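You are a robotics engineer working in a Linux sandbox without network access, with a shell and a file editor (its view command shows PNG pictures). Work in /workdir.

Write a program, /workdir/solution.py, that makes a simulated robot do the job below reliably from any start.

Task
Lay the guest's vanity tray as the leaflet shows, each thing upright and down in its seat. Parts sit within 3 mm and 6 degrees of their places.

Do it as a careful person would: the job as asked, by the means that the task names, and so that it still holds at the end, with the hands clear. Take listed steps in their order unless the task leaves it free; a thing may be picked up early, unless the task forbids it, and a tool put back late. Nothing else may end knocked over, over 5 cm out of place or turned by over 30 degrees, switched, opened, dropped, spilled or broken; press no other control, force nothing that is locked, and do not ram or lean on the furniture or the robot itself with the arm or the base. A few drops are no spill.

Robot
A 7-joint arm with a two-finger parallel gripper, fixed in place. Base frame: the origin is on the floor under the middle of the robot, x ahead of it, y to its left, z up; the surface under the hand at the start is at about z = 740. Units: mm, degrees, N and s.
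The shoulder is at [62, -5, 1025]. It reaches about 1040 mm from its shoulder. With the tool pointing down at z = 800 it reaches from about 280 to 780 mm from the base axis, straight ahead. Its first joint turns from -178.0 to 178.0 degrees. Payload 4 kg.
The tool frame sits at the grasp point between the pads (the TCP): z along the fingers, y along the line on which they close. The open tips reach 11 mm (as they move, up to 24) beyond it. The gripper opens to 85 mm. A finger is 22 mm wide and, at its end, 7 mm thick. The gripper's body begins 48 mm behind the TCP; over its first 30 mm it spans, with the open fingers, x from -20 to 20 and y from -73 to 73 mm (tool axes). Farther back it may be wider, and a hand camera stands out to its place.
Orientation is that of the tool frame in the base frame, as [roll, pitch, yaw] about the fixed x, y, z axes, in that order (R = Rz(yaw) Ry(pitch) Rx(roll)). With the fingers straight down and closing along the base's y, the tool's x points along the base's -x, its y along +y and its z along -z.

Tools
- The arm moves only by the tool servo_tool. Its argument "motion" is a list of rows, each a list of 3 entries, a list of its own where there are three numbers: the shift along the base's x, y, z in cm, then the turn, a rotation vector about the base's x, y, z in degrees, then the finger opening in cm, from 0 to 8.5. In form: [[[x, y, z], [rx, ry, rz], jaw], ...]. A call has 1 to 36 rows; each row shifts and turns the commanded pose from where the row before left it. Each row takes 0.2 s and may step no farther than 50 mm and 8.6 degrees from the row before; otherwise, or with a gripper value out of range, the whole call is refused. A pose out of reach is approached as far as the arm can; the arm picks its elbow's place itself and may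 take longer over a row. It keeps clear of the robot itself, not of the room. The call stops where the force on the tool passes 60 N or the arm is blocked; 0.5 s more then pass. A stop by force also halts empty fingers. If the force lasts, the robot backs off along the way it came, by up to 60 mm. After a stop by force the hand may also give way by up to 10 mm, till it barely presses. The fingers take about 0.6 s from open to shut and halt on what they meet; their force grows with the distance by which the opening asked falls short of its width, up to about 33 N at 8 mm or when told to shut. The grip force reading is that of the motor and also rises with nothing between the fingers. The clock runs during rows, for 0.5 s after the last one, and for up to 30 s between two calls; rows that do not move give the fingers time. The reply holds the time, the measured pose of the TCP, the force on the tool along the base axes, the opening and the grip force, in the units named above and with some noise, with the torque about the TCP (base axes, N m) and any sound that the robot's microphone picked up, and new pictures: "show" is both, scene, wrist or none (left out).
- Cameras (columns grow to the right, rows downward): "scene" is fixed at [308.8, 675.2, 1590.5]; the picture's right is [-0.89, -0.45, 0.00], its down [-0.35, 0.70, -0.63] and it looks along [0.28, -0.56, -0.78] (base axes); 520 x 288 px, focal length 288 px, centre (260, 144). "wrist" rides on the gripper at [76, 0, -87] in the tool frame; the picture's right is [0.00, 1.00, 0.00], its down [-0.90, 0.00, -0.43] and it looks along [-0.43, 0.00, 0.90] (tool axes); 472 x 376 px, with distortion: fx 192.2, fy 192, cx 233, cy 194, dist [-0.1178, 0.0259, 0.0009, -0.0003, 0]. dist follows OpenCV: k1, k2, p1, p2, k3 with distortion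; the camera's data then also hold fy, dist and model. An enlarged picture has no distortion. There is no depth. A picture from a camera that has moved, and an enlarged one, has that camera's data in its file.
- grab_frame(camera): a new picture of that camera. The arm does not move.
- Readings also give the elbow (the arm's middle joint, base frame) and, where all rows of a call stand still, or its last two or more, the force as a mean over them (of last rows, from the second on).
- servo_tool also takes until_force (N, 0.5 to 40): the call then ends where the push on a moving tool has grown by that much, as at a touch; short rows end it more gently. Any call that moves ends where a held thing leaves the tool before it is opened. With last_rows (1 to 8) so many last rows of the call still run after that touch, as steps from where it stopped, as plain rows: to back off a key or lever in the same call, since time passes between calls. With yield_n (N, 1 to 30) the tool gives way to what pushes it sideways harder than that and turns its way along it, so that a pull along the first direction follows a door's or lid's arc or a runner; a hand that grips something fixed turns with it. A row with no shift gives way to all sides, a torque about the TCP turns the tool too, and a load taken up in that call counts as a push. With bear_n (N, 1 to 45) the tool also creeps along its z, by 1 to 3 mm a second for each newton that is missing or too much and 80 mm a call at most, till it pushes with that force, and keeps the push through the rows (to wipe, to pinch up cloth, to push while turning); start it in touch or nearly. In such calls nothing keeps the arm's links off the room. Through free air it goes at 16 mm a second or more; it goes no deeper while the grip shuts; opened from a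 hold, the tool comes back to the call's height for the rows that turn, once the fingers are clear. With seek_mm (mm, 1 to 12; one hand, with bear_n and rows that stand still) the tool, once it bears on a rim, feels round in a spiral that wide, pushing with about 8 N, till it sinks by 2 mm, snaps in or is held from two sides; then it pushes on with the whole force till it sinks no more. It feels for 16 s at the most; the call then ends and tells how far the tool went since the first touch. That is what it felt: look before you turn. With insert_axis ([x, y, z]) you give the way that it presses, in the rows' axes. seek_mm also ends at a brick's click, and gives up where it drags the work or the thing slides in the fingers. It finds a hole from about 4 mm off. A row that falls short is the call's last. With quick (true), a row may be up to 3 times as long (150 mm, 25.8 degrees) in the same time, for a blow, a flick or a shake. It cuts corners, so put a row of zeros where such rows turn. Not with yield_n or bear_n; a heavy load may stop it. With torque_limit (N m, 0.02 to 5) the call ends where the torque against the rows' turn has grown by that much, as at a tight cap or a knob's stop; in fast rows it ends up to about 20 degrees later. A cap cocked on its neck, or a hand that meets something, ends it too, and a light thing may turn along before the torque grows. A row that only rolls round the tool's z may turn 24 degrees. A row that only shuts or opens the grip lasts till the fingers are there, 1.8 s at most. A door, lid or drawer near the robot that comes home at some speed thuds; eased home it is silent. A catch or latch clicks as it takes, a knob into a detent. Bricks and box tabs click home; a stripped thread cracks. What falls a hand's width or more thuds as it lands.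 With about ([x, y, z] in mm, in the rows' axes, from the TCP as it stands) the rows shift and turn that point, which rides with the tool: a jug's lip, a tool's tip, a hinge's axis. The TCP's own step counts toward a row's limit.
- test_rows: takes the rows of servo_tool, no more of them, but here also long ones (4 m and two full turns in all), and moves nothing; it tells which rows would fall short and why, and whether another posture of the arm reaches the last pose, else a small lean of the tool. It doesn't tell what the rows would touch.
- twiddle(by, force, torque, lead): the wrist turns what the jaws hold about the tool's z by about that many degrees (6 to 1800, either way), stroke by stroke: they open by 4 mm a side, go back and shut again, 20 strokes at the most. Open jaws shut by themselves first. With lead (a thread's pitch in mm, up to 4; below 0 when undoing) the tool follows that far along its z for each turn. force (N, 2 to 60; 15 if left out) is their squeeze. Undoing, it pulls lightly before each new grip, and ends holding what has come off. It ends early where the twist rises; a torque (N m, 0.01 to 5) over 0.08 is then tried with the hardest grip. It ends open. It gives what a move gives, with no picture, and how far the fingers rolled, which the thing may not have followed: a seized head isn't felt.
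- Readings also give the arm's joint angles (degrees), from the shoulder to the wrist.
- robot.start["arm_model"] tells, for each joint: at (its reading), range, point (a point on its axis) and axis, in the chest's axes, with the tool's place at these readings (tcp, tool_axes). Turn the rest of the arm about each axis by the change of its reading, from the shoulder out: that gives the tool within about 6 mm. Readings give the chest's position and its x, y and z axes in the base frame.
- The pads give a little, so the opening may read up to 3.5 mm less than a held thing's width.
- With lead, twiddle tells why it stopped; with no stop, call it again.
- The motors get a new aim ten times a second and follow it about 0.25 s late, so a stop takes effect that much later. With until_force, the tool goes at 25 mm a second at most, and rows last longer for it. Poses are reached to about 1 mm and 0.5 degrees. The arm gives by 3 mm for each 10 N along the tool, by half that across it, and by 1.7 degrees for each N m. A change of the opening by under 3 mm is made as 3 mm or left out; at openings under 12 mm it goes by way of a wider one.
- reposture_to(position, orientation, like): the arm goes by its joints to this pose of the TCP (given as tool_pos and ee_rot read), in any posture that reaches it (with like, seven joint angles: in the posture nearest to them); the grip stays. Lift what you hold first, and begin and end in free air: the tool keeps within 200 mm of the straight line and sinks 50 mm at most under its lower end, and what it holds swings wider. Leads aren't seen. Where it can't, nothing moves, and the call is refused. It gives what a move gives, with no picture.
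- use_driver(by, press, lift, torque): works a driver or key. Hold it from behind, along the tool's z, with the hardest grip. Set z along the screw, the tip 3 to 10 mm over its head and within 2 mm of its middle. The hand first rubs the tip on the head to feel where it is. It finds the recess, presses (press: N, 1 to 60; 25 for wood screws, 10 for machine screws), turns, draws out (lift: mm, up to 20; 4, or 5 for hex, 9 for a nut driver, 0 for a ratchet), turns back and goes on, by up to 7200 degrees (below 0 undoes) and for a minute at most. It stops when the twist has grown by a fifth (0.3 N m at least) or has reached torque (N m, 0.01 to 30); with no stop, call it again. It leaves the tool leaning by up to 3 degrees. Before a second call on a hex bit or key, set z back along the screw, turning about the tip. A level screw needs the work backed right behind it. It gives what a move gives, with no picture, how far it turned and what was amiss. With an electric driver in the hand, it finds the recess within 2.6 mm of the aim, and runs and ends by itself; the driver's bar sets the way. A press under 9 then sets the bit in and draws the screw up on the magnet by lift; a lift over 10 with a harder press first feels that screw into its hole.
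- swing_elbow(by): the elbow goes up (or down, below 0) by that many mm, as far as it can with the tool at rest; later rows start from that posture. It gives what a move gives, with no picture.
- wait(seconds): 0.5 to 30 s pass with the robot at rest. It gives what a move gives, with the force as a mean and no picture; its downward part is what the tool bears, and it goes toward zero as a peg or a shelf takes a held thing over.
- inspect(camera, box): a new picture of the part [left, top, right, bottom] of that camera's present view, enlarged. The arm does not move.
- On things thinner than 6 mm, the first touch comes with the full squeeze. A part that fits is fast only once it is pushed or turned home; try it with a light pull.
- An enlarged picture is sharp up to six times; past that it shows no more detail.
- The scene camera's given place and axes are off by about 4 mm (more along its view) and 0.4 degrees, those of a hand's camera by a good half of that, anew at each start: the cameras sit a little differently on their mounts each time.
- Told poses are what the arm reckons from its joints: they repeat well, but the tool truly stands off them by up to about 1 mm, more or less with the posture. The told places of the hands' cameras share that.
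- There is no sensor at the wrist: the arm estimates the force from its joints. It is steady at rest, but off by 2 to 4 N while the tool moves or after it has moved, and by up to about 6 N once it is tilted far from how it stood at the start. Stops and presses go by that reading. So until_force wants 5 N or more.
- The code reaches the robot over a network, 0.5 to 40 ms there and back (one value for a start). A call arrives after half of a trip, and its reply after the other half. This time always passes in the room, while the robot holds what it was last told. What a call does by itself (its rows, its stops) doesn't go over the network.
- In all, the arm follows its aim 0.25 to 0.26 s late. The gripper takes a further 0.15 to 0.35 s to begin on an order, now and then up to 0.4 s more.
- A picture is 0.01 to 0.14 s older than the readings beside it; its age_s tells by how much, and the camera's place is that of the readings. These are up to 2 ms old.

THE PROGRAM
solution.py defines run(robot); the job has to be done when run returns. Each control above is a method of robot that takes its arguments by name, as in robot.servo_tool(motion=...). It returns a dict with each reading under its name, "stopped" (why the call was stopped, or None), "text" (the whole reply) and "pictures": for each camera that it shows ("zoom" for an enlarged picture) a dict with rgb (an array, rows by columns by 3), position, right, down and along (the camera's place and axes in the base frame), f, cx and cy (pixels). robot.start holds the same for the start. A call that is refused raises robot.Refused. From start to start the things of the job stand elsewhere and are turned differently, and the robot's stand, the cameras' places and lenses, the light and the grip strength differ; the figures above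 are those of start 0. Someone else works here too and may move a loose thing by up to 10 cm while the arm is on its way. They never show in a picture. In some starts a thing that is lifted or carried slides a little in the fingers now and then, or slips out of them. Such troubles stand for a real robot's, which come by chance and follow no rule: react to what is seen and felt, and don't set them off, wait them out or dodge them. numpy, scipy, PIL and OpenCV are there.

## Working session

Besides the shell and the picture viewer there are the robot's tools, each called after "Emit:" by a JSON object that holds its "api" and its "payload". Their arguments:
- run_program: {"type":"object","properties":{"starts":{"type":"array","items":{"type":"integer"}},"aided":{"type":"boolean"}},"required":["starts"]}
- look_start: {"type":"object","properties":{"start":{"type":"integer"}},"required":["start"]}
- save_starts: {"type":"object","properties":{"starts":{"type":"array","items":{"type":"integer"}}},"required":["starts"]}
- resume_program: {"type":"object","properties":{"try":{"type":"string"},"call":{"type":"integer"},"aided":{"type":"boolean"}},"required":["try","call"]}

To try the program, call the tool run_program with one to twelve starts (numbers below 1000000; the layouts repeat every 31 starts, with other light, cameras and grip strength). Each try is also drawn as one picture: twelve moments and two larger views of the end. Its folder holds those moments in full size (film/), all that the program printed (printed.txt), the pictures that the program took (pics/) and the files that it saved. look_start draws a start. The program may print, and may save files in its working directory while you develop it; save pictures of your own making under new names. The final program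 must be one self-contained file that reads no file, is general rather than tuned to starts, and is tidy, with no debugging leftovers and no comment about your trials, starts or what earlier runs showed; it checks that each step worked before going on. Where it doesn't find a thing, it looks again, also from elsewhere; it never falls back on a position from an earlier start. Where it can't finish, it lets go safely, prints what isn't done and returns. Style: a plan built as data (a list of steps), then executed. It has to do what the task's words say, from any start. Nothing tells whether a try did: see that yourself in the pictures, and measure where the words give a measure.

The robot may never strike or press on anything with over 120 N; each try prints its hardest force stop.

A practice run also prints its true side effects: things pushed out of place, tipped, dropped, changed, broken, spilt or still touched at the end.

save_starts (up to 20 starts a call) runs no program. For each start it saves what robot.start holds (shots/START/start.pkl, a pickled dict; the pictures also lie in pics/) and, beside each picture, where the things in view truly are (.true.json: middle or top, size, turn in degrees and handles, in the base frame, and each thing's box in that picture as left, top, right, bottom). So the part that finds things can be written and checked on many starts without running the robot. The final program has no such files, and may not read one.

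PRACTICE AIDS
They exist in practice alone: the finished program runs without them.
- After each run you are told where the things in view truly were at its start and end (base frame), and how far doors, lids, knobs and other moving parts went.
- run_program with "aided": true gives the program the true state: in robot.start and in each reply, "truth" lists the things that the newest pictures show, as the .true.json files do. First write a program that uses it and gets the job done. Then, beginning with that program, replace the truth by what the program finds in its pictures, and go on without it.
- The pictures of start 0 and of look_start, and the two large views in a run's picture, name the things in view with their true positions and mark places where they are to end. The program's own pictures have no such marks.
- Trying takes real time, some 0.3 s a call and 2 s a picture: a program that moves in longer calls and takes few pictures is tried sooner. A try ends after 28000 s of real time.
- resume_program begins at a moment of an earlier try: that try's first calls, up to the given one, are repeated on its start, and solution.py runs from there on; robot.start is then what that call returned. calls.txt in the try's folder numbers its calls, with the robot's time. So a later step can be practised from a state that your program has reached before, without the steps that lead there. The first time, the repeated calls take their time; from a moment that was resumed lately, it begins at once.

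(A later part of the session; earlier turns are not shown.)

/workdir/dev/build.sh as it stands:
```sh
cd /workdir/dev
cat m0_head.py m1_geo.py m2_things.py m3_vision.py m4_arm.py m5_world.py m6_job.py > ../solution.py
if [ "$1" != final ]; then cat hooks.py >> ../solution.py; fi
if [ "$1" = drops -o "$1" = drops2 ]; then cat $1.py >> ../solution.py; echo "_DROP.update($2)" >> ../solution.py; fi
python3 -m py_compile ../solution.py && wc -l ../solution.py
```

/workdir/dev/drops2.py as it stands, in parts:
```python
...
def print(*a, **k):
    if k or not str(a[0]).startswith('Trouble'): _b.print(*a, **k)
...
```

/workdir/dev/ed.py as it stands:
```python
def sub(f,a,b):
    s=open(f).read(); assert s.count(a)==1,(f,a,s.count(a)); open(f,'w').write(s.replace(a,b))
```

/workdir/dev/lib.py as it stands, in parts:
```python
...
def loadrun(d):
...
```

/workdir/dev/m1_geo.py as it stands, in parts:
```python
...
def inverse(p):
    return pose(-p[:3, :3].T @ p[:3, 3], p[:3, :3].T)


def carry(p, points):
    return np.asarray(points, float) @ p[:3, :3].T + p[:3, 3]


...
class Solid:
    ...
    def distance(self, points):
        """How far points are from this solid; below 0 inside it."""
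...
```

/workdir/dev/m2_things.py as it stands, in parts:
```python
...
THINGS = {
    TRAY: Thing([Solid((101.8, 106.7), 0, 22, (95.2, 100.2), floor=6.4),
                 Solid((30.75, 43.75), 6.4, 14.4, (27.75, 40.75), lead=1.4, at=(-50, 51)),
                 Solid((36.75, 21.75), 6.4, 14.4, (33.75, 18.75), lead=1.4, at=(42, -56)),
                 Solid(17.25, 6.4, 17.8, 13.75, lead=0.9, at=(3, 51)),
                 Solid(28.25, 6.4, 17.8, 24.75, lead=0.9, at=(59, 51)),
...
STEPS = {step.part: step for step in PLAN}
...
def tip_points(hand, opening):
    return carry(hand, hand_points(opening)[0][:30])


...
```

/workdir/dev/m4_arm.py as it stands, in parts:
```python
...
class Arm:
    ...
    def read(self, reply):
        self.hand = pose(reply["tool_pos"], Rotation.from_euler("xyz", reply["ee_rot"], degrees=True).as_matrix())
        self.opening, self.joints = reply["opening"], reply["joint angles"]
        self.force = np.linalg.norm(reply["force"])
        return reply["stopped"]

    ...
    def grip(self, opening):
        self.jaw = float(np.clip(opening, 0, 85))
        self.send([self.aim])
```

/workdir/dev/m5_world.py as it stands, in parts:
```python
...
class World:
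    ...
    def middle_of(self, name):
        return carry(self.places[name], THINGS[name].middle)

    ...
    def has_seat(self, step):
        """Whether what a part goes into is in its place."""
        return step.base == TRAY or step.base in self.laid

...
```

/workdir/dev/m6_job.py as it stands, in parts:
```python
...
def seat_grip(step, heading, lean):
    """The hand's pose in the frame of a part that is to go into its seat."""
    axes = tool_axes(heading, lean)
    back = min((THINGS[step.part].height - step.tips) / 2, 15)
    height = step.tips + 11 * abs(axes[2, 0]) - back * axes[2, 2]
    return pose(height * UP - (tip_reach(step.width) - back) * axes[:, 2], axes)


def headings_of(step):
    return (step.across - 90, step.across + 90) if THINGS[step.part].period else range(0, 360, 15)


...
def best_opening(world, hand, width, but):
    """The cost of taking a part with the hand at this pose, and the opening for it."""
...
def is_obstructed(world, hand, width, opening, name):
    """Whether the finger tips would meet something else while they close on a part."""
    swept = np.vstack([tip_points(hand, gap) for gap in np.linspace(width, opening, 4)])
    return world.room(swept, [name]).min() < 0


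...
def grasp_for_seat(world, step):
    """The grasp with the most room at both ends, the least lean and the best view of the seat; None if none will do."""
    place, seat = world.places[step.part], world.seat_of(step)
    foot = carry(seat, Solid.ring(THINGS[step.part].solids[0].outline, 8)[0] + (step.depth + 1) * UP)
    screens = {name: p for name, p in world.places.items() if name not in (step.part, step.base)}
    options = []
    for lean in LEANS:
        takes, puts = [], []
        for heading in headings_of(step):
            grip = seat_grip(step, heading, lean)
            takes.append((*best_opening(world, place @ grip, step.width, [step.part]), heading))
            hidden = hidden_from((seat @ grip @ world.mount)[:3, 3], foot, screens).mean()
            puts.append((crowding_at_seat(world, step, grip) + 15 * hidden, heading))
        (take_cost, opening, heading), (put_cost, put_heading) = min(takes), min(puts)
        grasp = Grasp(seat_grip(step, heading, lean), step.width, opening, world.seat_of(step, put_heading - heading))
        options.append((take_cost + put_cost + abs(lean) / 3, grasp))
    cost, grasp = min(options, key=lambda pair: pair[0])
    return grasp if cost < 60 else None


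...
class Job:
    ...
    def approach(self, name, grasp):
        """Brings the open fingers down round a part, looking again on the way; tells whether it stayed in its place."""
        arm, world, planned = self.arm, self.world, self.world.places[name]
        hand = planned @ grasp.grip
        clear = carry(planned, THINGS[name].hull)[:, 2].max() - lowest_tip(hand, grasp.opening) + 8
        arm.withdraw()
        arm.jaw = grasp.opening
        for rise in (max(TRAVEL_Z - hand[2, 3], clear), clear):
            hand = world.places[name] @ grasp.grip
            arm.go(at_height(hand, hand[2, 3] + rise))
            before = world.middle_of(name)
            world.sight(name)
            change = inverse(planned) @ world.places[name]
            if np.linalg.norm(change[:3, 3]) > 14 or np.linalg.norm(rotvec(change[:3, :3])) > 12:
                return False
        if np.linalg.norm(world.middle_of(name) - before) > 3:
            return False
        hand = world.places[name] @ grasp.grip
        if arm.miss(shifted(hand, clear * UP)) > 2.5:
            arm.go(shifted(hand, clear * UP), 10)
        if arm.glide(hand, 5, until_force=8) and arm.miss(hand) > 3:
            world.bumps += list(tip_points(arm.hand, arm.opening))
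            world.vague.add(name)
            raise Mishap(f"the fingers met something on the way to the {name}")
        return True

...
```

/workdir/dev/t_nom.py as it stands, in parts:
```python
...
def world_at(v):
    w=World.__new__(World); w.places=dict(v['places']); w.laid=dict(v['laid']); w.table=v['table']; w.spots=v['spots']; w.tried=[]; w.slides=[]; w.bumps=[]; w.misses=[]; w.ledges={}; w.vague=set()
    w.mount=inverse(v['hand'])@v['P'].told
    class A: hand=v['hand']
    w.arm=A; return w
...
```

Emit:
{"api": "run_program", "payload": {"starts": [217,204,208], "aided": true}}

```text
start 217: the program ran to its end; ended at 1236 s after 1045 calls; force stops 0; side effects: none; picture: runs/073_start217/film.png
truly, at the start (base frame, mm): vanity tray middle [605.0, 93.0, 751.0], turned -94.0 degrees; divider strip middle [574.0, 299.0, 762.0], turned 172.0 degrees; soap rest middle [526.0, 396.0, 756.0], turned -98.0 degrees; guest soap middle [645.0, 380.0, 760.0], turned -98.0 degrees; lotion miniature middle [583.0, -189.0, 785.0], turned -93.0 degrees; cotton jar middle [664.0, -287.0, 780.0], turned -93.0 degrees; jar stopper middle [574.0, -282.0, 759.0], turned -93.0 degrees; pumice stone middle [507.0, -222.0, 758.0], turned -93.0 degrees; rinsing cup middle [668.0, -193.0, 786.0], turned -93.0 degrees; jar parts tray middle [591.0, -236.0, 746.0], turned -93.0 degrees
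truly, at the end (base frame, mm): vanity tray middle [602.0, 102.0, 751.0], turned -96.0 degrees; divider strip middle [596.0, 103.0, 764.0], turned -96.0 degrees; soap rest middle [658.0, 145.0, 758.0], turned -96.0 degrees; guest soap middle [653.0, 220.0, 756.0], turned -96.0 degrees; lotion miniature middle [583.0, -189.0, 785.0], turned -93.0 degrees; cotton jar middle [664.0, -287.0, 780.0], turned -93.0 degrees; jar stopper middle [574.0, -282.0, 759.0], turned -93.0 degrees; pumice stone middle [507.0, -222.0, 758.0], turned -93.0 degrees; rinsing cup middle [668.0, -193.0, 786.0], turned -93.0 degrees; soap parts tray middle [581.0, 353.0, 748.0], turned -98.0 degrees; jar parts tray middle [591.0, -236.0, 746.0], turned -93.0 degrees
Not laid: guest soap, lotion miniature, cotton jar, jar stopper, pumice stone, rinsing cup.

start 204: the program ran to its end; ended at 666 s after 367 calls; force stops 0; side effects: none; picture: runs/073_start204/film.png
truly, at the start (base frame, mm): vanity tray middle [649.0, 85.0, 751.0], turned -81.0 degrees; divider strip middle [629.0, 317.0, 762.0], turned -166.0 degrees; soap rest middle [549.0, 389.0, 756.0], turned -76.0 degrees; guest soap middle [665.0, 419.0, 760.0], turned -76.0 degrees; lotion miniature middle [649.0, -129.0, 785.0], turned -84.0 degrees; cotton jar middle [744.0, -213.0, 780.0], turned -84.0 degrees; jar stopper middle [655.0, -223.0, 759.0], turned -84.0 degrees; pumice stone middle [579.0, -174.0, 758.0], turned -84.0 degrees; rinsing cup middle [734.0, -119.0, 786.0], turned -84.0 degrees; jar parts tray middle [665.0, -174.0, 746.0], turned -84.0 degrees
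truly, at the end (base frame, mm): vanity tray middle [649.0, 85.0, 751.0], turned -81.0 degrees; divider strip middle [643.0, 84.0, 764.0], turned 99.0 degrees; soap rest middle [693.0, 142.0, 758.0], turned -81.0 degrees; guest soap middle [692.0, 142.0, 766.0], turned 99.0 degrees; lotion miniature middle [701.0, 90.0, 787.0], turned -60.0 degrees; cotton jar middle [708.0, 34.0, 782.0], turned 3.0 degrees; jar stopper middle [708.0, 34.0, 825.0], turned -60.0 degrees; pumice stone middle [600.0, 35.0, 760.0], turned -81.0 degrees; rinsing cup middle [734.0, -119.0, 786.0], turned -84.0 degrees; soap parts tray middle [615.0, 371.0, 748.0], turned -76.0 degrees; vanity tray leaflet middle [976.0, 202.0, 873.0], turned -81.0 degrees; jar parts tray middle [665.0, -174.0, 746.0], turned -84.0 degrees
enough

start 208: the program ran to its end; ended at 931 s after 491 calls; force stops 0; side effects: none; picture: runs/073_start208/film.png
truly, at the start (base frame, mm): vanity tray middle [609.0, 87.0, 751.0], turned -91.0 degrees; divider strip middle [530.0, 312.0, 762.0], turned -175.0 degrees; soap rest middle [463.0, 396.0, 756.0], turned -85.0 degrees; guest soap middle [582.0, 407.0, 760.0], turned -85.0 degrees; lotion miniature middle [574.0, -132.0, 785.0], turned -75.0 degrees; cotton jar middle [680.0, -201.0, 780.0], turned -75.0 degrees; jar stopper middle [593.0, -224.0, 759.0], turned -75.0 degrees; pumice stone middle [511.0, -187.0, 758.0], turned -75.0 degrees; rinsing cup middle [656.0, -110.0, 786.0], turned -75.0 degrees; jar parts tray middle [596.0, -174.0, 746.0], turned -75.0 degrees
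truly, at the end (base frame, mm): vanity tray middle [612.0, 87.0, 751.0], turned -91.0 degrees; divider strip middle [605.0, 87.0, 764.0], turned -91.0 degrees; soap rest middle [664.0, 136.0, 758.0], turned -92.0 degrees; guest soap middle [664.0, 135.0, 766.0], turned -91.0 degrees; lotion miniature middle [663.0, 83.0, 787.0], turned -61.0 degrees; cotton jar middle [661.0, 27.0, 782.0], turned -1.0 degrees; jar stopper middle [662.0, 27.0, 825.0], turned -46.0 degrees; pumice stone middle [555.0, 47.0, 760.0], turned 89.0 degrees; rinsing cup middle [656.0, -110.0, 786.0], turned -75.0 degrees; jar parts tray middle [596.0, -174.0, 746.0], turned -75.0 degrees; vanity tray leaflet middle [934.0, 122.0, 873.0], turned -90.0 degrees; soap parts tray middle [526.0, 366.0, 748.0], turned -85.0 degrees
enough
```

```bash
cd /workdir/dev; python3 cyc.py 073; grep -n "LOW" -A14 ../runs/073_start20[48]/dbg.txt | cut -c1-210 | grep -v " fit \| pic " | head -70
```

```text
073_start204 enough
    soap #22 z761 t90 a
    soap #46 z761 t90 a OK
    stone #100 z758 t0 [part slipped out] OK
073_start208 enough
    soap #23 z761 t90 a [gone place] a [arm met something way] a
    soap #66 z777 t160 a OK
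    stone #116 z772 t23 a [part slipped out] a
    stone #146 z762 t90 a OK
073_start217 Not laid: guest soap, lotion miniature, 
    soap #22 z756 t0 [did not close] [could not seated]x10
../runs/073_start204/dbg.txt:297:   NOTE LOW guest soap 68.0
../runs/073_start204/dbg.txt-298-set_down
../runs/073_start204/dbg.txt-299-  #108 t=211 4 [679.5, 256.3, 823.7] [-179.9, -44.9, -49.9] F [0.0, 0.1, -1.2] op 68.0 J54,65,32,60,18,58,-100  
../runs/073_start204/dbg.txt-300-      TRUTH guest soap [684.0, 252.0, 799.0] yaw -85.0 tilt 90 [778.0, 820.0] was [684.0, 252.0, 761.0]
../runs/073_start204/dbg.txt-301-  #109 t=214 15 [593.9, 385.2, 822.9] [-180.0, 45.1, -53.5] F [-1.5, -0.6, -0.7] op 68.0 J13,73,-13,37,-29,85,-66  
../runs/073_start204/dbg.txt-302-      TRUTH guest soap [580.0, 405.0, 814.0] yaw -54.0 tilt 5 [796.0, 832.0] was [684.0, 252.0, 799.0]
../runs/073_start204/dbg.txt-303-      SLID guest soap [2.3, 0.0, 1.5] tilt 5 was 90
../runs/073_start204/dbg.txt-304-  #110 t=216 6 until=10 [593.8, 386.1, 780.6] [-180.0, 45.0, -53.5] F [-1.2, 2.0, -0.6] op 68.0 J13,76,-13,37,-29,83,-64  
../runs/073_start204/dbg.txt-305-      TRUTH guest soap [579.0, 406.0, 772.0] yaw -54.0 tilt 5 [754.0, 789.0] was [580.0, 405.0, 814.0]
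../runs/073_start204/dbg.txt-306-  #111 t=219 10 until=6 [594.1, 386.4, 770.7] [-180.0, 45.2, -53.5] F [-2.8, 1.7, 1.4] op 68.0 J13,78,-13,36,-29,82,-63 stopped in row 9: 
../runs/073_start204/dbg.txt-307-      TRUTH guest soap [580.0, 406.0, 762.0] yaw -54.0 tilt 4 [744.0, 779.0] was [579.0, 406.0, 772.0]
../runs/073_start204/dbg.txt-308-let_go
../runs/073_start204/dbg.txt-309-  #112 t=220 1 [594.2, 386.2, 770.3] [-180.0, 45.2, -53.5] F [-2.8, 1.4, 0.5] op 78.5 J13,78,-13,36,-29,82,-63  
../runs/073_start204/dbg.txt-310-      TRUTH guest soap [580.0, 406.0, 760.0] yaw -54.0 tilt 0 [744.0, 776.0] was [580.0, 406.0, 762.0]
../runs/073_start204/dbg.txt-311-  #113 t=222 6 [594.3, 385.9, 808.6] [-180.0, 45.2, -53.5] F [-1.4, 1.8, -0.2] op 78.5 J13,74,-13,37,-29,84,-65  
--
../runs/073_start208/dbg.txt:377:   NOTE LOW guest soap 68.0
../runs/073_start208/dbg.txt-378-set_down
../runs/073_start208/dbg.txt-379-  #125 t=239 4 [714.5, 252.2, 821.2] [180.0, 0.0, 75.1] F [-0.5, -0.6, -0.3] op 68.0 J15,70,-28,29,26,82,46  
../runs/073_start208/dbg.txt-380-      TRUTH guest soap [714.0, 252.0, 798.0] yaw -154.0 tilt 90 [777.0, 819.0] was [720.0, 254.0, 761.0]
../runs/073_start208/dbg.txt-381-  #126 t=242 11 [524.2, 385.2, 821.7] [180.0, 0.0, 129.7] F [-0.4, -0.1, 1.3] op 68.0 J22,58,-39,66,36,66,68  
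../runs/073_start208/dbg.txt-382-      TRUTH guest soap [524.0, 385.0, 799.0] yaw 125.0 tilt 90 [778.0, 820.0] was [714.0, 252.0, 798.0]
../runs/073_start208/dbg.txt-383-  #127 t=245 6 until=10 [524.4, 385.0, 787.7] [-180.0, 0.0, 129.6] F [-1.5, -0.6, 1.2] op 68.0 J22,60,-38,68,37,63,67 stopped in row 6: 
../runs/073_start208/dbg.txt-384-      TRUTH guest soap [524.0, 385.0, 765.0] yaw -159.0 tilt 90 [744.0, 786.0] was [524.0, 385.0, 799.0]
../runs/073_start208/dbg.txt-385-MISHAP set_down the arm met something on its way
../runs/073_start208/dbg.txt-386-free_hand
../runs/073_start208/dbg.txt-387-  #128 t=247 7 [524.1, 385.0, 905.5] [-180.0, -0.1, 129.6] F [-0.8, -0.3, -0.8] op 68.0 J22,52,-41,61,32,76,71  
../runs/073_start208/dbg.txt-388-      TRUTH guest soap [524.0, 385.0, 883.0] yaw 131.0 tilt 90 [862.0, 904.0] was [524.0, 385.0, 765.0]
../runs/073_start208/dbg.txt-389-set_down
../runs/073_start208/dbg.txt-390-  #129 t=248 4 [523.5, 385.1, 943.6] [-180.0, -0.1, 129.6] F [-0.8, 0.1, -0.8] op 68.0 J23,50,-41,57,31,81,72  
../runs/073_start208/dbg.txt-391-      TRUTH guest soap [523.0, 385.0, 921.0] yaw 169.0 tilt 90 [900.0, 942.0] was [524.0, 385.0, 883.0]
--
../runs/073_start208/dbg.txt:1044:   NOTE LOW pumice stone 56.0
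../runs/073_start208/dbg.txt-1045-set_down
../runs/073_start208/dbg.txt-1046-  #373 t=700 4 [544.5, 14.6, 843.2] [161.8, -14.1, -29.6] F [0.0, 0.8, -0.2] op 56.0 J15,39,-1,95,29,52,-67  
../runs/073_start208/dbg.txt-1047-MISHAP set_down the part slipped out of the fingers
../runs/073_start208/dbg.txt-1048-free_hand
../runs/073_start208/dbg.txt-1049-  #374 t=701 1 [544.5, 14.6, 843.3] [161.8, -14.1, -29.6] F [0.1, 0.8, -0.2] op 65.9 J15,39,-1,95,29,52,-67  
../runs/073_start208/dbg.txt-1050-  #375 t=702 4 [545.2, 14.6, 905.5] [161.9, -14.1, -29.7] F [-1.5, 2.0, -1.7] op 65.9 J14,33,-2,91,27,61,-63  
../runs/073_start208/dbg.txt-1051-take_stock
../runs/073_start208/dbg.txt-1052-  #376 t=704 8 [488.1, -177.7, 1020.2] [179.8, -20.3, -20.0] F [-1.0, 1.4, 0.0] op 85.1 J-36,10,-15,104,3,45,0  
../runs/073_start208/dbg.txt-1054-  #378 t=707 8 [511.9, 91.3, 1019.7] [-180.0, -20.3, 9.9] F [-0.3, -0.2, -0.9] op 85.1 J-11,11,-27,104,9,45,-10  
../runs/073_start208/dbg.txt-1056-  #380 t=709 8 [397.7, 334.8, 1019.4] [179.9, -20.2, 39.7] F [-0.3, 0.2, -2.0] op 84.7 J13,15,-41,101,19,48,-22  
```

```bash
cd /workdir/runs/073_start217; n=$(grep -n "NOTE DROP" dbg.txt | tail -1 | cut -d: -f1); tail -n +$n dbg.txt | grep -v " fit \| pic \|spot \|^review\|^seated\|^take_stock" | grep -v "^  #.*1020\.\|^  #.* 90[45]\.[0-9]\]" | cut -c1-190 | head -110
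```

```text
   NOTE DROP guest soap share 1.00 moving
MISHAP lay .
free_hand
  #64 t=119 1 [658.3, 153.6, 836.4] [-179.8, 0.0, -4.3] F [1.2, 0.3, -1.6] op 57.1 J0,57,-33,62,29,68,-35  
   NOTE seated false guest soap
lay guest soap
trace guest soap
grasp_for_seat guest soap
   -> lean 0 opening 66 target [659.1, 138.2, 750.0] yaw 86.0 tilt 0.0
approach guest soap
  #88 t=165 4 [654.5, 216.1, 796.6] [179.9, -0.1, -6.8] F [-0.6, -0.1, 0.7] op 66.1 J4,63,-39,59,37,68,-47  
  #90 t=167 6 until=8 [654.2, 214.7, 776.5] [179.9, -0.1, -6.8] F [0.0, 1.0, 1.9] op 66.1 J4,64,-38,60,37,66,-47  
take guest soap
  #91 t=173 1 [654.4, 215.1, 777.0] [179.9, -0.2, -6.7] F [-0.3, 1.3, 0.7] op 48.7 J4,64,-38,60,37,66,-47  
      MOVED vanity tray [602.0, 102.0, 751.0] yaw -96.0 tilt 0 [740.0, 762.0] was [605.0, 93.0, 751.0]
      MOVED divider strip [596.0, 103.0, 764.0] yaw -96.0 tilt 0 [746.0, 782.0] was [598.0, 94.0, 764.0]
      TRUTH soap rest [658.0, 146.0, 758.0] yaw -96.0 tilt 0 [746.0, 770.0] was [659.0, 139.0, 758.0]
      TRUTH guest soap [653.0, 220.0, 756.0] yaw -96.0 tilt 0 [740.0, 772.0] was [654.0, 216.0, 756.0]
MISHAP take the fingers did not close on the guest soap
free_hand
  #92 t=174 1 [654.4, 215.1, 777.0] [179.9, -0.2, -6.7] F [-0.5, 0.6, 0.5] op 59.1 J4,64,-38,60,37,66,-47  
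  #96 t=181 8 [512.2, 90.4, 1019.9] [179.8, -19.7, 10.0] F [0.6, 0.2, -0.1] op 85.1 J-35,18,-60,103,26,50,-25  
lay guest soap
trace guest soap
grasp_for_seat guest soap
   -> lean 25 opening 66 target [657.7, 143.8, 750.0] yaw 83.8 tilt 0.0
approach guest soap
  #116 t=219 4 [646.6, 218.0, 803.6] [179.9, -25.1, -6.5] F [0.1, -1.0, -0.7] op 66.4 J8,51,-32,91,68,40,-85  
   NOTE approach false guest soap
grasp_for_seat guest soap
   -> lean 20 opening 66 target [657.7, 143.8, 750.0] yaw 83.8 tilt 0.0
approach guest soap
  #119 t=223 3 [647.8, 218.8, 903.9] [179.9, -19.9, -6.0] F [1.1, 0.7, -0.2] op 66.4 J2,46,-42,80,52,56,-65  
  #121 t=224 4 [649.7, 218.8, 803.9] [179.8, -20.0, -6.4] F [0.2, 0.5, 1.2] op 66.4 J5,53,-36,85,60,45,-75  
   NOTE approach false guest soap
grasp_for_seat guest soap
   -> lean 20 opening 66 target [657.7, 143.8, 750.0] yaw 83.8 tilt 0.0
approach guest soap
  #126 t=229 4 [647.1, 219.1, 803.9] [179.9, -20.1, -6.4] F [0.6, 1.3, -0.2] op 66.4 J5,53,-35,85,60,45,-75  
   NOTE approach false guest soap
grasp_for_seat guest soap
   -> lean 20 opening 66 target [657.7, 143.8, 750.0] yaw 83.8 tilt 0.0
approach guest soap
  #131 t=233 4 [649.3, 218.1, 803.7] [179.8, -20.0, -6.4] F [1.4, 1.2, -0.4] op 66.4 J5,53,-36,85,60,45,-75  
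   NOTE approach false guest soap
grasp_for_seat guest soap
   -> lean 25 opening 66 target [657.7, 143.8, 750.0] yaw 83.8 tilt 0.0
approach guest soap
  #136 t=238 4 [646.5, 218.1, 803.6] [-179.8, -24.9, -6.5] F [-0.7, -0.9, 0.8] op 66.4 J8,50,-32,91,68,40,-85  
   NOTE approach false guest soap
grasp_for_seat guest soap
   -> lean 20 opening 66 target [657.7, 143.8, 750.0] yaw 83.8 tilt 0.0
approach guest soap
  #141 t=243 4 [647.4, 218.9, 803.6] [-179.8, -20.0, -6.4] F [0.6, 0.3, 0.4] op 66.4 J5,53,-36,85,60,45,-75  
   NOTE approach false guest soap
grasp_for_seat guest soap
   -> lean 20 opening 66 target [657.7, 143.8, 750.0] yaw 83.8 tilt 0.0
approach guest soap
  #146 t=248 4 [648.8, 218.9, 803.2] [-179.9, -20.0, -6.4] F [-0.5, -0.2, 3.0] op 66.4 J5,53,-35,85,60,45,-75  
   NOTE approach false guest soap
grasp_for_seat guest soap
   -> lean 20 opening 66 target [657.7, 143.8, 750.0] yaw 83.8 tilt 0.0
approach guest soap
  #151 t=252 4 [649.2, 218.0, 804.1] [179.9, -19.8, -6.7] F [-0.4, -0.1, 1.1] op 66.4 J5,53,-36,85,60,45,-75  
   NOTE approach false guest soap
grasp_for_seat guest soap
   -> lean 20 opening 66 target [657.7, 143.8, 750.0] yaw 83.8 tilt 0.0
approach guest soap
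  #156 t=257 4 [646.9, 218.2, 803.4] [-179.8, -20.1, -6.8] F [1.1, 0.8, -0.8] op 66.4 J5,52,-35,86,60,44,-75  
   NOTE approach false guest soap
grasp_for_seat guest soap
   -> lean 20 opening 66 target [657.7, 143.8, 750.0] yaw 83.8 tilt 0.0
approach guest soap
  #161 t=261 4 [647.8, 218.5, 803.7] [179.9, -20.2, -6.4] F [-0.1, 1.0, -0.3] op 66.4 J5,52,-35,85,60,44,-75  
   NOTE approach false guest soap
grasp_for_seat guest soap
   -> lean 20 opening 66 target [657.7, 143.8, 750.0] yaw 83.8 tilt 0.0
approach guest soap
  #166 t=266 4 [649.0, 218.5, 803.2] [179.8, -20.0, -6.3] F [-0.7, 0.8, -0.4] op 66.4 J5,53,-36,85,60,45,-75  
   NOTE approach false guest soap
grasp_for_seat guest soap
   -> lean 25 opening 66 target [657.7, 143.8, 750.0] yaw 83.8 tilt 0.0
approach guest soap
  #171 t=271 4 [647.3, 218.5, 803.6] [-179.9, -24.8, -6.4] F [0.8, 0.6, 2.2] op 66.4 J8,50,-31,90,67,39,-84  
   NOTE approach false guest soap
grasp_for_seat guest soap
   -> lean 20 opening 66 target [657.7, 143.8, 750.0] yaw 83.8 tilt 0.0
approach guest soap
  #176 t=276 4 [648.7, 218.4, 803.3] [180.0, -20.1, -6.8] F [1.1, 1.1, 0.9] op 66.4 J5,53,-35,85,60,45,-75  
   NOTE approach false guest soap
grasp_for_seat guest soap
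   -> lean 20 opening 66 target [657.7, 143.8, 750.0] yaw 83.8 tilt 0.0
approach guest soap
  #181 t=281 4 [648.6, 218.7, 803.9] [179.9, -19.9, -6.3] F [-0.2, -1.2, 0.8] op 66.4 J5,53,-35,85,59,45,-74  
   NOTE approach false guest soap
grasp_for_seat guest soap
   -> lean 20 opening 66 target [657.7, 143.8, 750.0] yaw 83.8 tilt 0.0
approach guest soap
  #186 t=285 4 [648.8, 218.2, 803.4] [179.9, -19.9, -6.3] F [-1.3, 1.8, -0.3] op 66.4 J5,53,-35,85,60,45,-74  
   NOTE approach false guest soap
MISHAP lay the guest soap could not be seated
free_hand
  #188 t=287 1 [648.9, 217.9, 804.3] [179.9, -19.9, -6.8] F [-0.8, 0.0, 0.1] op 76.4 J5,53,-35,85,59,45,-75  
lay guest soap
grasp_for_seat guest soap
   -> lean 20 opening 66 target [657.8, 143.7, 750.0] yaw 83.8 tilt 0.0
approach guest soap
  #204 t=316 4 [648.0, 218.8, 803.2] [-180.0, -20.0, -6.9] F [-0.5, -0.3, -0.4] op 66.4 J7,52,-32,85,57,43,-73  
   NOTE approach false guest soap
grasp_for_seat guest soap
```

```bash
cd /workdir/runs/073_start217; grep -n "#119 " -A22 dbg.txt | cut -c1-170; cd /workdir/dev; grep -n "#12[02] pic" ../runs/073_start217/dbg.txt
```

```text
359:  #119 t=223 3 [647.8, 218.8, 903.9] [179.9, -19.9, -6.0] F [1.1, 0.7, -0.2] op 66.4 J2,46,-42,80,52,56,-65  
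360-  #120 pic 46
361-      fit guest soap (5, 5, 0, 0, 0, 5) q=0.94/0.61 [652.6, 218.7, 740.0] yaw 83.3 tilt 0.0 by [-0.1, 0.1, 0.0]
362-      fit guest soap (5, 5, 0, 0, 0, 5) q=0.94/0.61 [652.6, 218.7, 740.0] yaw 83.3 tilt 0.0 by [-0.1, 0.1, 0.0]
363-      fit guest soap (3, 3, 0, 0, 0, 3) q=0.83/0.65 [653.9, 217.8, 744.0] yaw 83.5 tilt 0.0 by [1.2, -0.9, 0.0]
364-  #121 t=224 4 [649.7, 218.8, 803.9] [179.8, -20.0, -6.4] F [0.2, 0.5, 1.2] op 66.4 J5,53,-36,85,60,45,-75  
365-  #122 pic 47
366-      fit guest soap (5, 5, 0, 0, 0, 5) q=0.80/0.54 [654.6, 218.0, 744.0] yaw 83.7 tilt 0.0 by [0.8, 0.1, 0.0]
367-      fit guest soap (5, 5, 0, 0, 0, 5) q=0.80/0.54 [654.6, 218.0, 744.0] yaw 83.7 tilt 0.0 by [2.5, -0.0, 0.0]
368-      fit guest soap (3, 3, 0, 0, 0, 3) q=0.85/0.59 [652.7, 218.9, 740.0] yaw 83.6 tilt 0.0 by [-1.9, 0.9, 0.0]
369-   NOTE approach false guest soap
370-grasp_for_seat guest soap
371-   -> lean 20 opening 66 target [657.7, 143.8, 750.0] yaw 83.8 tilt 0.0
372-approach guest soap
373-  #123 t=226 7 [649.1, 218.6, 905.4] [179.9, -20.0, -6.5] F [1.6, 0.6, -1.4] op 66.4 J2,46,-42,80,52,56,-65  
374-  #124 t=227 1 [647.9, 219.9, 905.6] [179.9, -20.1, -6.5] F [1.1, -0.1, 0.2] op 66.4 J2,46,-42,80,52,56,-65  
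375-  #125 pic 48
376-      fit guest soap (5, 5, 0, 0, 0, 5) q=0.87/0.58 [652.5, 218.7, 740.0] yaw 83.2 tilt 0.0 by [-0.2, -0.2, 0.0]
377-      fit guest soap (5, 5, 0, 0, 0, 5) q=0.87/0.58 [652.5, 218.7, 740.0] yaw 83.2 tilt 0.0 by [-0.2, -0.2, 0.0]
378-      fit guest soap (3, 3, 0, 0, 0, 3) q=0.98/0.68 [651.6, 218.0, 744.0] yaw 83.5 tilt 0.0 by [-0.9, -0.6, 0.0]
379-  #126 t=229 4 [647.1, 219.1, 803.9] [179.9, -20.1, -6.4] F [0.6, 1.3, -0.2] op 66.4 J5,53,-35,85,60,45,-75  
380-  #127 pic 49
381-      fit guest soap (5, 5, 0, 0, 0, 5) q=0.80/0.54 [654.7, 217.6, 744.0] yaw 83.7 tilt 0.0 by [3.1, -0.4, 0.0]
360:  #120 pic 46
365:  #122 pic 47
```

```bash
cd /workdir/dev; python3 - <<'E'
import ed
f='m6_job.py'
ed.sub(f,'''        if np.linalg.norm(world.middle_of(name) - before) > 3:
            return False
''','''        if np.linalg.norm((world.middle_of(name) - before)[:2]) > 3:
            world.misses.append(hand)
            return False
''')
ed.sub(f,'''            takes.append((*best_opening(world, place @ grip, step.width, [step.part]), heading))
''','''            cost, opening = best_opening(world, place @ grip, step.width, [step.part])
            takes.append((cost + 100 * is_obstructed(world, place @ grip, step.width, opening, step.part), opening, heading))
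''')
E
awk 'length>128' m6_job.py; cat t_nom.py; cat t_plan.py; sed -n 385,420p ../runs/073_start208/dbg.txt | cut -c1-170 | grep -v " fit \| pic "
```

```text
from lib import *
import sys
def world_at(v):
    w=World.__new__(World); w.places=dict(v['places']); w.laid=dict(v['laid']); w.table=v['table']; w.spots=v['spots']; w.tried=[]; w.slides=[]; w.bumps=[]; w.misses=[]; w.ledges={}; w.vague=set()
    w.mount=inverse(v['hand'])@v['P'].told
    class A: hand=v['hand']
    w.arm=A; return w
if __name__=='__main__':
  R={}
  for d in sorted(glob.glob('/workdir/runs/'+sys.argv[1]+'*')):
    try: L=loadrun(d.split('/')[-1])
    except Exception: continue
    seen=set()
    for i,v in enumerate(L):
        if v['stack']==['lay','approach'] and v['fits']:
            n=v['fits'][0][0]
            if n in seen or n not in v['places']: continue
            seen.add(n); w=world_at(v); st=STEPS[n]; g=grasp_for_seat(w,st)
            if g is None: print(d,n,'none'); continue
            f=lambda hand,op,but: w.room(carry(hand,hand_points(op)[0]),but).min()
            R.setdefault(n,[]).append((f(w.places[n]@g.grip,g.opening,[n]),f(w.places[n]@g.grip,g.width,[n]),f(g.target@g.grip,st.width+8,[n,st.base])))
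  for n in R: print(n,len(R[n]),np.round(np.min(R[n],0),1),np.round(np.median(R[n],0),1))
from lib import *
import json
for f in sorted(glob.glob('/workdir/runs/006_*/log.pkl')):
    P,T=load6(f); j=Job.__new__(Job); j.places={n:p for n,p in T.items() if n in THINGS}
    j.mount=inverse(P[1][1].hand)@P[1][1].told
    lp=T['vanity tray leaflet']@flat(0,-95,4)@pose(axes=turn(-29.5,0,0)); j.places[LEAFLET]=lp
    out=[];t=time.time()
    for s in PLAN:
        try:
            g=j.choose_grasp(s); h=j.places[s.part]@g.grip; h2=j.seat_of(s,g.heading)@g.grip
            out.append('%s l%d o%d %d>%d'%(s.part.split()[-1],round(np.degrees(np.arcsin(g.grip[2,0]))),g.opening-s.width,round(twist(h)+bearing(h)),round(twist(h2)+bearing(h2))))
        except Mishap as m: out.append(str(m))
        j.places[s.part]=j.seat_of(s)
    print(f[-15:-8],' | '.join(out),round(time.time()-t,1))
MISHAP set_down the arm met something on its way
free_hand
  #128 t=247 7 [524.1, 385.0, 905.5] [-180.0, -0.1, 129.6] F [-0.8, -0.3, -0.8] op 68.0 J22,52,-41,61,32,76,71  
      TRUTH guest soap [524.0, 385.0, 883.0] yaw 131.0 tilt 90 [862.0, 904.0] was [524.0, 385.0, 765.0]
set_down
  #129 t=248 4 [523.5, 385.1, 943.6] [-180.0, -0.1, 129.6] F [-0.8, 0.1, -0.8] op 68.0 J23,50,-41,57,31,81,72  
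      TRUTH guest soap [523.0, 385.0, 921.0] yaw 169.0 tilt 90 [900.0, 942.0] was [524.0, 385.0, 883.0]
  #130 t=251 10 [434.5, 180.6, 943.4] [-179.9, 0.1, 115.9] F [-0.8, -0.7, -0.7] op 68.0 J-6,27,-46,99,22,62,68  
      TRUTH guest soap [434.0, 180.0, 921.0] yaw -108.0 tilt 90 [900.0, 942.0] was [523.0, 385.0, 921.0]
  #131 t=257 15 until=10 [434.4, 180.4, 794.9] [-179.8, 0.1, 115.9] F [-1.0, 0.5, -1.1] op 68.0 J2,41,-34,110,35,39,57  
      TRUTH guest soap [434.0, 180.0, 772.0] yaw -130.0 tilt 90 [751.0, 793.0] was [434.0, 180.0, 921.0]
  #132 t=259 17 until=6 [435.3, 180.4, 783.9] [-179.9, 0.1, 116.0] F [-2.2, 0.3, 0.3] op 68.0 J3,42,-33,110,36,38,56 stopped in row 8: 
      TRUTH guest soap [435.0, 180.0, 761.0] yaw -119.0 tilt 90 [740.0, 782.0] was [434.0, 180.0, 772.0]
let_go
  #133 t=260 1 [435.4, 180.4, 784.0] [-179.9, 0.1, 116.0] F [-2.0, 0.4, -0.2] op 78.1 J3,42,-33,110,36,38,56  
  #134 t=262 4 [434.3, 180.4, 810.0] [-179.8, 0.1, 115.9] F [-2.6, -0.6, 1.3] op 78.1 J1,39,-35,109,34,42,58  
  #135 t=264 6 [434.4, 180.5, 905.2] [-179.9, 0.1, 115.9] F [0.1, -0.6, -1.6] op 85.1 J-4,30,-43,103,25,56,66  
take_stock
  #136 t=269 23 [489.0, -179.1, 1019.9] [-179.9, -20.1, -20.3] F [0.6, 0.8, 0.7] op 85.1 J-31,10,-8,104,0,45,2  
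  #138 t=271 8 [512.4, 90.1, 1020.0] [179.6, -20.0, 10.0] F [0.7, -0.7, 0.0] op 85.1 J-9,11,-25,104,9,46,-9  
  #140 t=273 8 [399.1, 333.9, 1019.8] [179.7, -20.0, 39.9] F [-0.4, -0.5, 0.7] op 85.1 J16,14,-36,101,17,47,-20  
review
  #142 t=278 20 [624.7, 49.3, 904.3] [-179.7, 0.1, -70.8] F [-0.5, 0.0, 0.3] op 85.1 J3,41,-2,72,1,66,-77  
  #144 t=282 13 [650.3, 93.2, 904.6] [179.9, -0.1, 8.8] F [-0.9, -0.9, 0.0] op 85.1 J-1,47,-21,63,17,71,-10  
  #146 t=285 13 [612.2, 126.1, 904.8] [179.7, -0.1, 88.9] F [-0.3, -1.0, 1.7] op 85.1 J-7,47,-41,71,30,71,55  
```

```bash
cd /workdir/dev; cat lib.py | head -30; cat > t_obs.py <<'E'
from t_nom import *
import lib, time
G=grasp_for_seat.__globals__; real=G['is_obstructed']; n=0; ch=0; t0=t1=0
for pat in sys.argv[1:]:
  for d in sorted(glob.glob('/workdir/runs/'+pat+'*/log.pkl')):
    L=loadrun(d.split('/')[-2]); seen=set()
    for i,v in enumerate(L):
        if v['stack']==['lay','approach'] and v['fits']:
            name=v['fits'][0][0]
            if name not in v['places']: continue
            key=(name,*np.round(v['places'][name][:2,3]/20))
            if key in seen: continue
            seen.add(key); w=world_at(v); st=STEPS[name]
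            if not w.has_seat(st): continue
            G['is_obstructed']=lambda *a: False; t=time.time(); a=grasp_for_seat(w,st); t0+=time.time()-t
            G['is_obstructed']=real; t=time.time(); b=grasp_for_seat(w,st); t1+=time.time()-t; n+=1
            if (a is None)!=(b is None) or (a is not None and not (np.allclose(a.grip,b.grip) and a.opening==b.opening)):
                ch+=1; print(d[14:-8],i,name,np.round(v['places'][name][:3,3]),'->',None if b is None else (np.round(b.grip[:3,2],2),b.opening))
print(n,ch,t0/n,t1/n)
E
(timeout 550 python3 t_obs.py 073 064 063 > /tmp/o1 2>&1 &) ; ls -d ../runs/04[4-9]_*/log.pkl ../runs/05*/log.pkl | cut -d/ -f3 | cut -c1-3 | uniq -c | tr '\n' ' '; timeout 550 python3 t_obs.py 045 046 047; cat /tmp/o1
```

```text
import glob,pickle,time
for _f in ('m0_head','m1_geo','m2_things','m3_vision','m4_arm','m5_world','m6_job'):
    exec(compile(open(f'/workdir/dev/{_f}.py').read(),f'/workdir/dev/{_f}.py','exec'))
def draw(pic,items,others={},k=2):
    im=cv2.resize(pic.rgb[:,:,::-1],None,fx=k,fy=k,interpolation=cv2.INTER_CUBIC)
    for n,p in items:
        P,uv,nn=pic.edges(n,p,{a:b for a,b in others.items() if a!=n})
        if len(P)==0: continue
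        o,s=pic.ridges(uv,nn,4,3); ok=(s*np.exp(-.5*(o/.8)**2)).max(1)>.2
        for a,g in zip(uv,ok): cv2.circle(im,tuple(np.round((a+.5)*k-.5).astype(int)),1 if k>1 else 0,(0,255,0) if g else (0,0,255),-1)
    return im
def grid(ims,cols,out):
    h=max(i.shape[0] for i in ims); w=max(i.shape[1] for i in ims); M=np.zeros((h*((len(ims)+cols-1)//cols),w*cols,3),np.uint8)
    for k,i in enumerate(ims): M[k//cols*h:k//cols*h+i.shape[0],k%cols*w:k%cols*w+i.shape[1]]=i
    cv2.imwrite('/workdir/v/'+out,M)
def load6(f):
    L=pickle.load(open(f,'rb')); T={t['name']:t for v in L for t in v['truth']}
    cams={'scene':Camera('scene',L[0]['pic']),'wrist':Camera('wrist',L[1]['pic'])}
    P=[(v['tag'],Picture(cams[v['cam']],v['pic'],pose(v['p'],v['R']),v['opening'])) for v in L]
    return P,{n:flat(*t['centre'][:2],t['foot_top_z'][0],t['yaw']) for n,t in T.items()}

def loadrun(d):
    L=pickle.load(open(f'/workdir/runs/{d}/log.pkl','rb')); P=[]
    for v in L:
        v['pic']['rgb']=cv2.imdecode(v['pic']['rgb'],1)
        c=Camera(v['cam'],v['pic'])
        if v['cam']=='wrist': c.offset=v['offset']; c.tint=v['tint']
        v['P']=Picture(c,v['pic'],v['hand'],v['opening'])
        v['T']={t['name']:t for t in v['truth'] or []}
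    return L
      8 044       6 045       1 047       6 048       6 049       6 050       1 054       1 055       1 056       6 057       4 058       4 059 60 0 0.5580752730369568 0.5878196636835734
```

```bash
cd /workdir/dev; timeout 500 python3 t_obs.py 044 048 049 050; sleep 20; cat /tmp/o1
```

```text
169 0 0.37588701586751544 0.4251615168780265
073_start217 32 guest soap [654. 215. 740.] -> None
063_start163 69 soap rest [517.  35. 740.] -> None
063_start163 105 soap rest [419.  62. 740.] -> None
121 3 0.42569464297334025 0.4711722795628319
```

```bash
cd /workdir/dev; python3 - <<'E'
import sys; sys.argv=['x']
exec(open('t_nom.py').read().split("if __name__")[0])
L=loadrun('063_start163')
for i in (69,105):
    v=L[i]; w=world_at(v); st=STEPS['soap rest']; p=w.places['soap rest']
    print(i,{n:np.round(q[:3,3]).tolist() for n,q in w.places.items() if np.linalg.norm((q-p)[:2,3])<170})
    for h in headings_of(st):
        hand=p@seat_grip(st,h,0); c,o=best_opening(w,hand,st.width,['soap rest'])
        sw=np.vstack([tip_points(hand,g) for g in np.linspace(st.width,o,4)])
        print('  ',round(c,1),o,{n:round(min(s.distance(carry(inverse(q),sw)).min() for s in THINGS[n].solids),1) for n,q in w.places.items() if np.linalg.norm((q-p)[:2,3])<170})
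E
bash build.sh drops2 "dict(parts=['pumice','guest'], times=2, only=7, low=0.15, seed=3)"
```

```text
69 {'vanity tray': [562.0, 165.0, 740.0], 'rinsing cup': [609.0, -53.0, 741.0], 'lotion miniature': [528.0, -83.0, 742.0], 'divider strip': [556.0, 165.0, 746.0], 'soap rest': [517.0, 35.0, 740.0]}
   149.1 78 {'vanity tray': np.float64(-3.3), 'rinsing cup': np.float64(70.3), 'lotion miniature': np.float64(57.6), 'divider strip': np.float64(6.3), 'soap rest': np.float64(-0.1)}
   inf 60 {'vanity tray': np.float64(-3.2), 'rinsing cup': np.float64(72.8), 'lotion miniature': np.float64(66.2), 'divider strip': np.float64(7.9), 'soap rest': np.float64(-0.1)}
105 {'soap rest': [419.0, 62.0, 740.0]}
   186.3 78 {'soap rest': np.float64(-0.1)}
   189.0 78 {'soap rest': np.float64(-0.1)}
2086 ../solution.py
```

Emit:
{"api": "run_program", "payload": {"starts": [217,206,212], "aided": true}}

```text
start 217: the program ran to its end; ended at 732 s after 379 calls; force stops 0; side effects: none; picture: runs/074_start217/film.png
truly, at the start (base frame, mm): vanity tray middle [605.0, 93.0, 751.0], turned -94.0 degrees; divider strip middle [574.0, 299.0, 762.0], turned 172.0 degrees; soap rest middle [526.0, 396.0, 756.0], turned -98.0 degrees; guest soap middle [645.0, 380.0, 760.0], turned -98.0 degrees; lotion miniature middle [583.0, -189.0, 785.0], turned -93.0 degrees; cotton jar middle [664.0, -287.0, 780.0], turned -93.0 degrees; jar stopper middle [574.0, -282.0, 759.0], turned -93.0 degrees; pumice stone middle [507.0, -222.0, 758.0], turned -93.0 degrees; rinsing cup middle [668.0, -193.0, 786.0], turned -93.0 degrees; jar parts tray middle [591.0, -236.0, 746.0], turned -93.0 degrees
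truly, at the end (base frame, mm): vanity tray middle [605.0, 93.0, 751.0], turned -94.0 degrees; divider strip middle [598.0, 93.0, 764.0], turned -94.0 degrees; soap rest middle [660.0, 140.0, 758.0], turned -94.0 degrees; guest soap middle [661.0, 139.0, 766.0], turned 87.0 degrees; lotion miniature middle [657.0, 86.0, 787.0], turned -81.0 degrees; cotton jar middle [653.0, 32.0, 782.0], turned -6.0 degrees; jar stopper middle [653.0, 32.0, 825.0], turned -66.0 degrees; pumice stone middle [547.0, 55.0, 760.0], turned -94.0 degrees; rinsing cup middle [668.0, -193.0, 786.0], turned -93.0 degrees; vanity tray leaflet middle [939.0, 119.0, 873.0], turned -104.0 degrees; jar parts tray middle [591.0, -236.0, 746.0], turned -93.0 degrees; soap parts tray middle [581.0, 353.0, 748.0], turned -98.0 degrees
enough

start 206: the program ran to its end; ended at 765 s after 415 calls; force stops 0; side effects: none; picture: runs/074_start206/film.png
truly, at the start (base frame, mm): vanity tray middle [569.0, 196.0, 751.0], turned -88.0 degrees; divider strip middle [504.0, 453.0, 762.0], turned 155.0 degrees; soap rest middle [488.0, 560.0, 756.0], turned -115.0 degrees; guest soap middle [597.0, 510.0, 760.0], turned -115.0 degrees; lotion miniature middle [540.0, 16.0, 785.0], turned -88.0 degrees; cotton jar middle [628.0, -75.0, 780.0], turned -88.0 degrees; jar stopper middle [538.0, -78.0, 759.0], turned -88.0 degrees; pumice stone middle [466.0, -24.0, 758.0], turned -88.0 degrees; rinsing cup middle [625.0, 19.0, 786.0], turned -88.0 degrees; jar parts tray middle [552.0, -31.0, 746.0], turned -88.0 degrees
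truly, at the end (base frame, mm): vanity tray middle [571.0, 197.0, 751.0], turned -88.0 degrees; divider strip middle [563.0, 196.0, 764.0], turned -88.0 degrees; soap rest middle [620.0, 249.0, 758.0], turned -88.0 degrees; guest soap middle [620.0, 249.0, 766.0], turned 92.0 degrees; lotion miniature middle [622.0, 196.0, 787.0], turned -86.0 degrees; cotton jar middle [625.0, 141.0, 782.0], turned 4.0 degrees; jar stopper middle [625.0, 141.0, 825.0], turned -56.0 degrees; pumice stone middle [516.0, 153.0, 760.0], turned 92.0 degrees; rinsing cup middle [625.0, 19.0, 786.0], turned -88.0 degrees; jar parts tray middle [552.0, -31.0, 746.0], turned -88.0 degrees; vanity tray leaflet middle [886.0, 149.0, 873.0], turned -71.0 degrees; soap parts tray middle [527.0, 503.0, 748.0], turned -115.0 degrees
enough

start 212: the program ran to its end; ended at 576 s after 317 calls; force stops 0; side effects: none; picture: runs/074_start212/film.png
truly, at the start (base frame, mm): vanity tray middle [670.0, 115.0, 751.0], turned -86.0 degrees; divider strip middle [606.0, 335.0, 762.0], turned -171.0 degrees; soap rest middle [532.0, 415.0, 756.0], turned -81.0 degrees; guest soap middle [651.0, 433.0, 760.0], turned -81.0 degrees; lotion miniature middle [655.0, -123.0, 785.0], turned -83.0 degrees; cotton jar middle [751.0, -206.0, 780.0], turned -83.0 degrees; jar stopper middle [661.0, -217.0, 759.0], turned -83.0 degrees; pumice stone middle [585.0, -169.0, 758.0], turned -83.0 degrees; rinsing cup middle [739.0, -113.0, 786.0], turned -83.0 degrees; soap parts tray middle [597.0, 389.0, 748.0], turned -81.0 degrees
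truly, at the end (base frame, mm): vanity tray middle [672.0, 115.0, 751.0], turned -86.0 degrees; divider strip middle [665.0, 115.0, 764.0], turned -86.0 degrees; soap rest middle [719.0, 168.0, 758.0], turned -86.0 degrees; guest soap middle [719.0, 168.0, 766.0], turned 94.0 degrees; lotion miniature middle [724.0, 116.0, 787.0], turned -64.0 degrees; cotton jar middle [728.0, 60.0, 782.0], turned -4.0 degrees; jar stopper middle [728.0, 60.0, 825.0], turned -64.0 degrees; pumice stone middle [620.0, 70.0, 760.0], turned 94.0 degrees; rinsing cup middle [739.0, -113.0, 786.0], turned -83.0 degrees; jar parts tray middle [670.0, -169.0, 746.0], turned -83.0 degrees; vanity tray leaflet middle [995.0, 89.0, 873.0], turned -94.0 degrees; soap parts tray middle [597.0, 390.0, 748.0], turned -81.0 degrees
enough
```

```bash
cd /workdir/dev; python3 cyc.py 074; mkdir -p old/c13; cp m[0-6]_*.py old/c13/; bash build.sh drops2 "dict(parts=['strip','rest','lotion','cotton','stopper','cup'], times=1, only=None, low=0.1, seed=5)"
```

```text
074_start206 enough
    soap #40 z761 t90 
    soap #52 z761 t90 a OK
    stone #99 z768 t0 a
    stone #117 z768 t18 a OK
074_start212 enough
    soap #23 z816 t0 
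    soap #35 z756 t180 OK
    stone #75 z772 t20 
    stone #87 z772 t20 a OK
074_start217 enough
    soap #22 z761 t90 a
    soap #40 z765 t36 a OK
    stone #86 z758 t90 a
    stone #104 z773 t10 a OK
2086 ../solution.py
```

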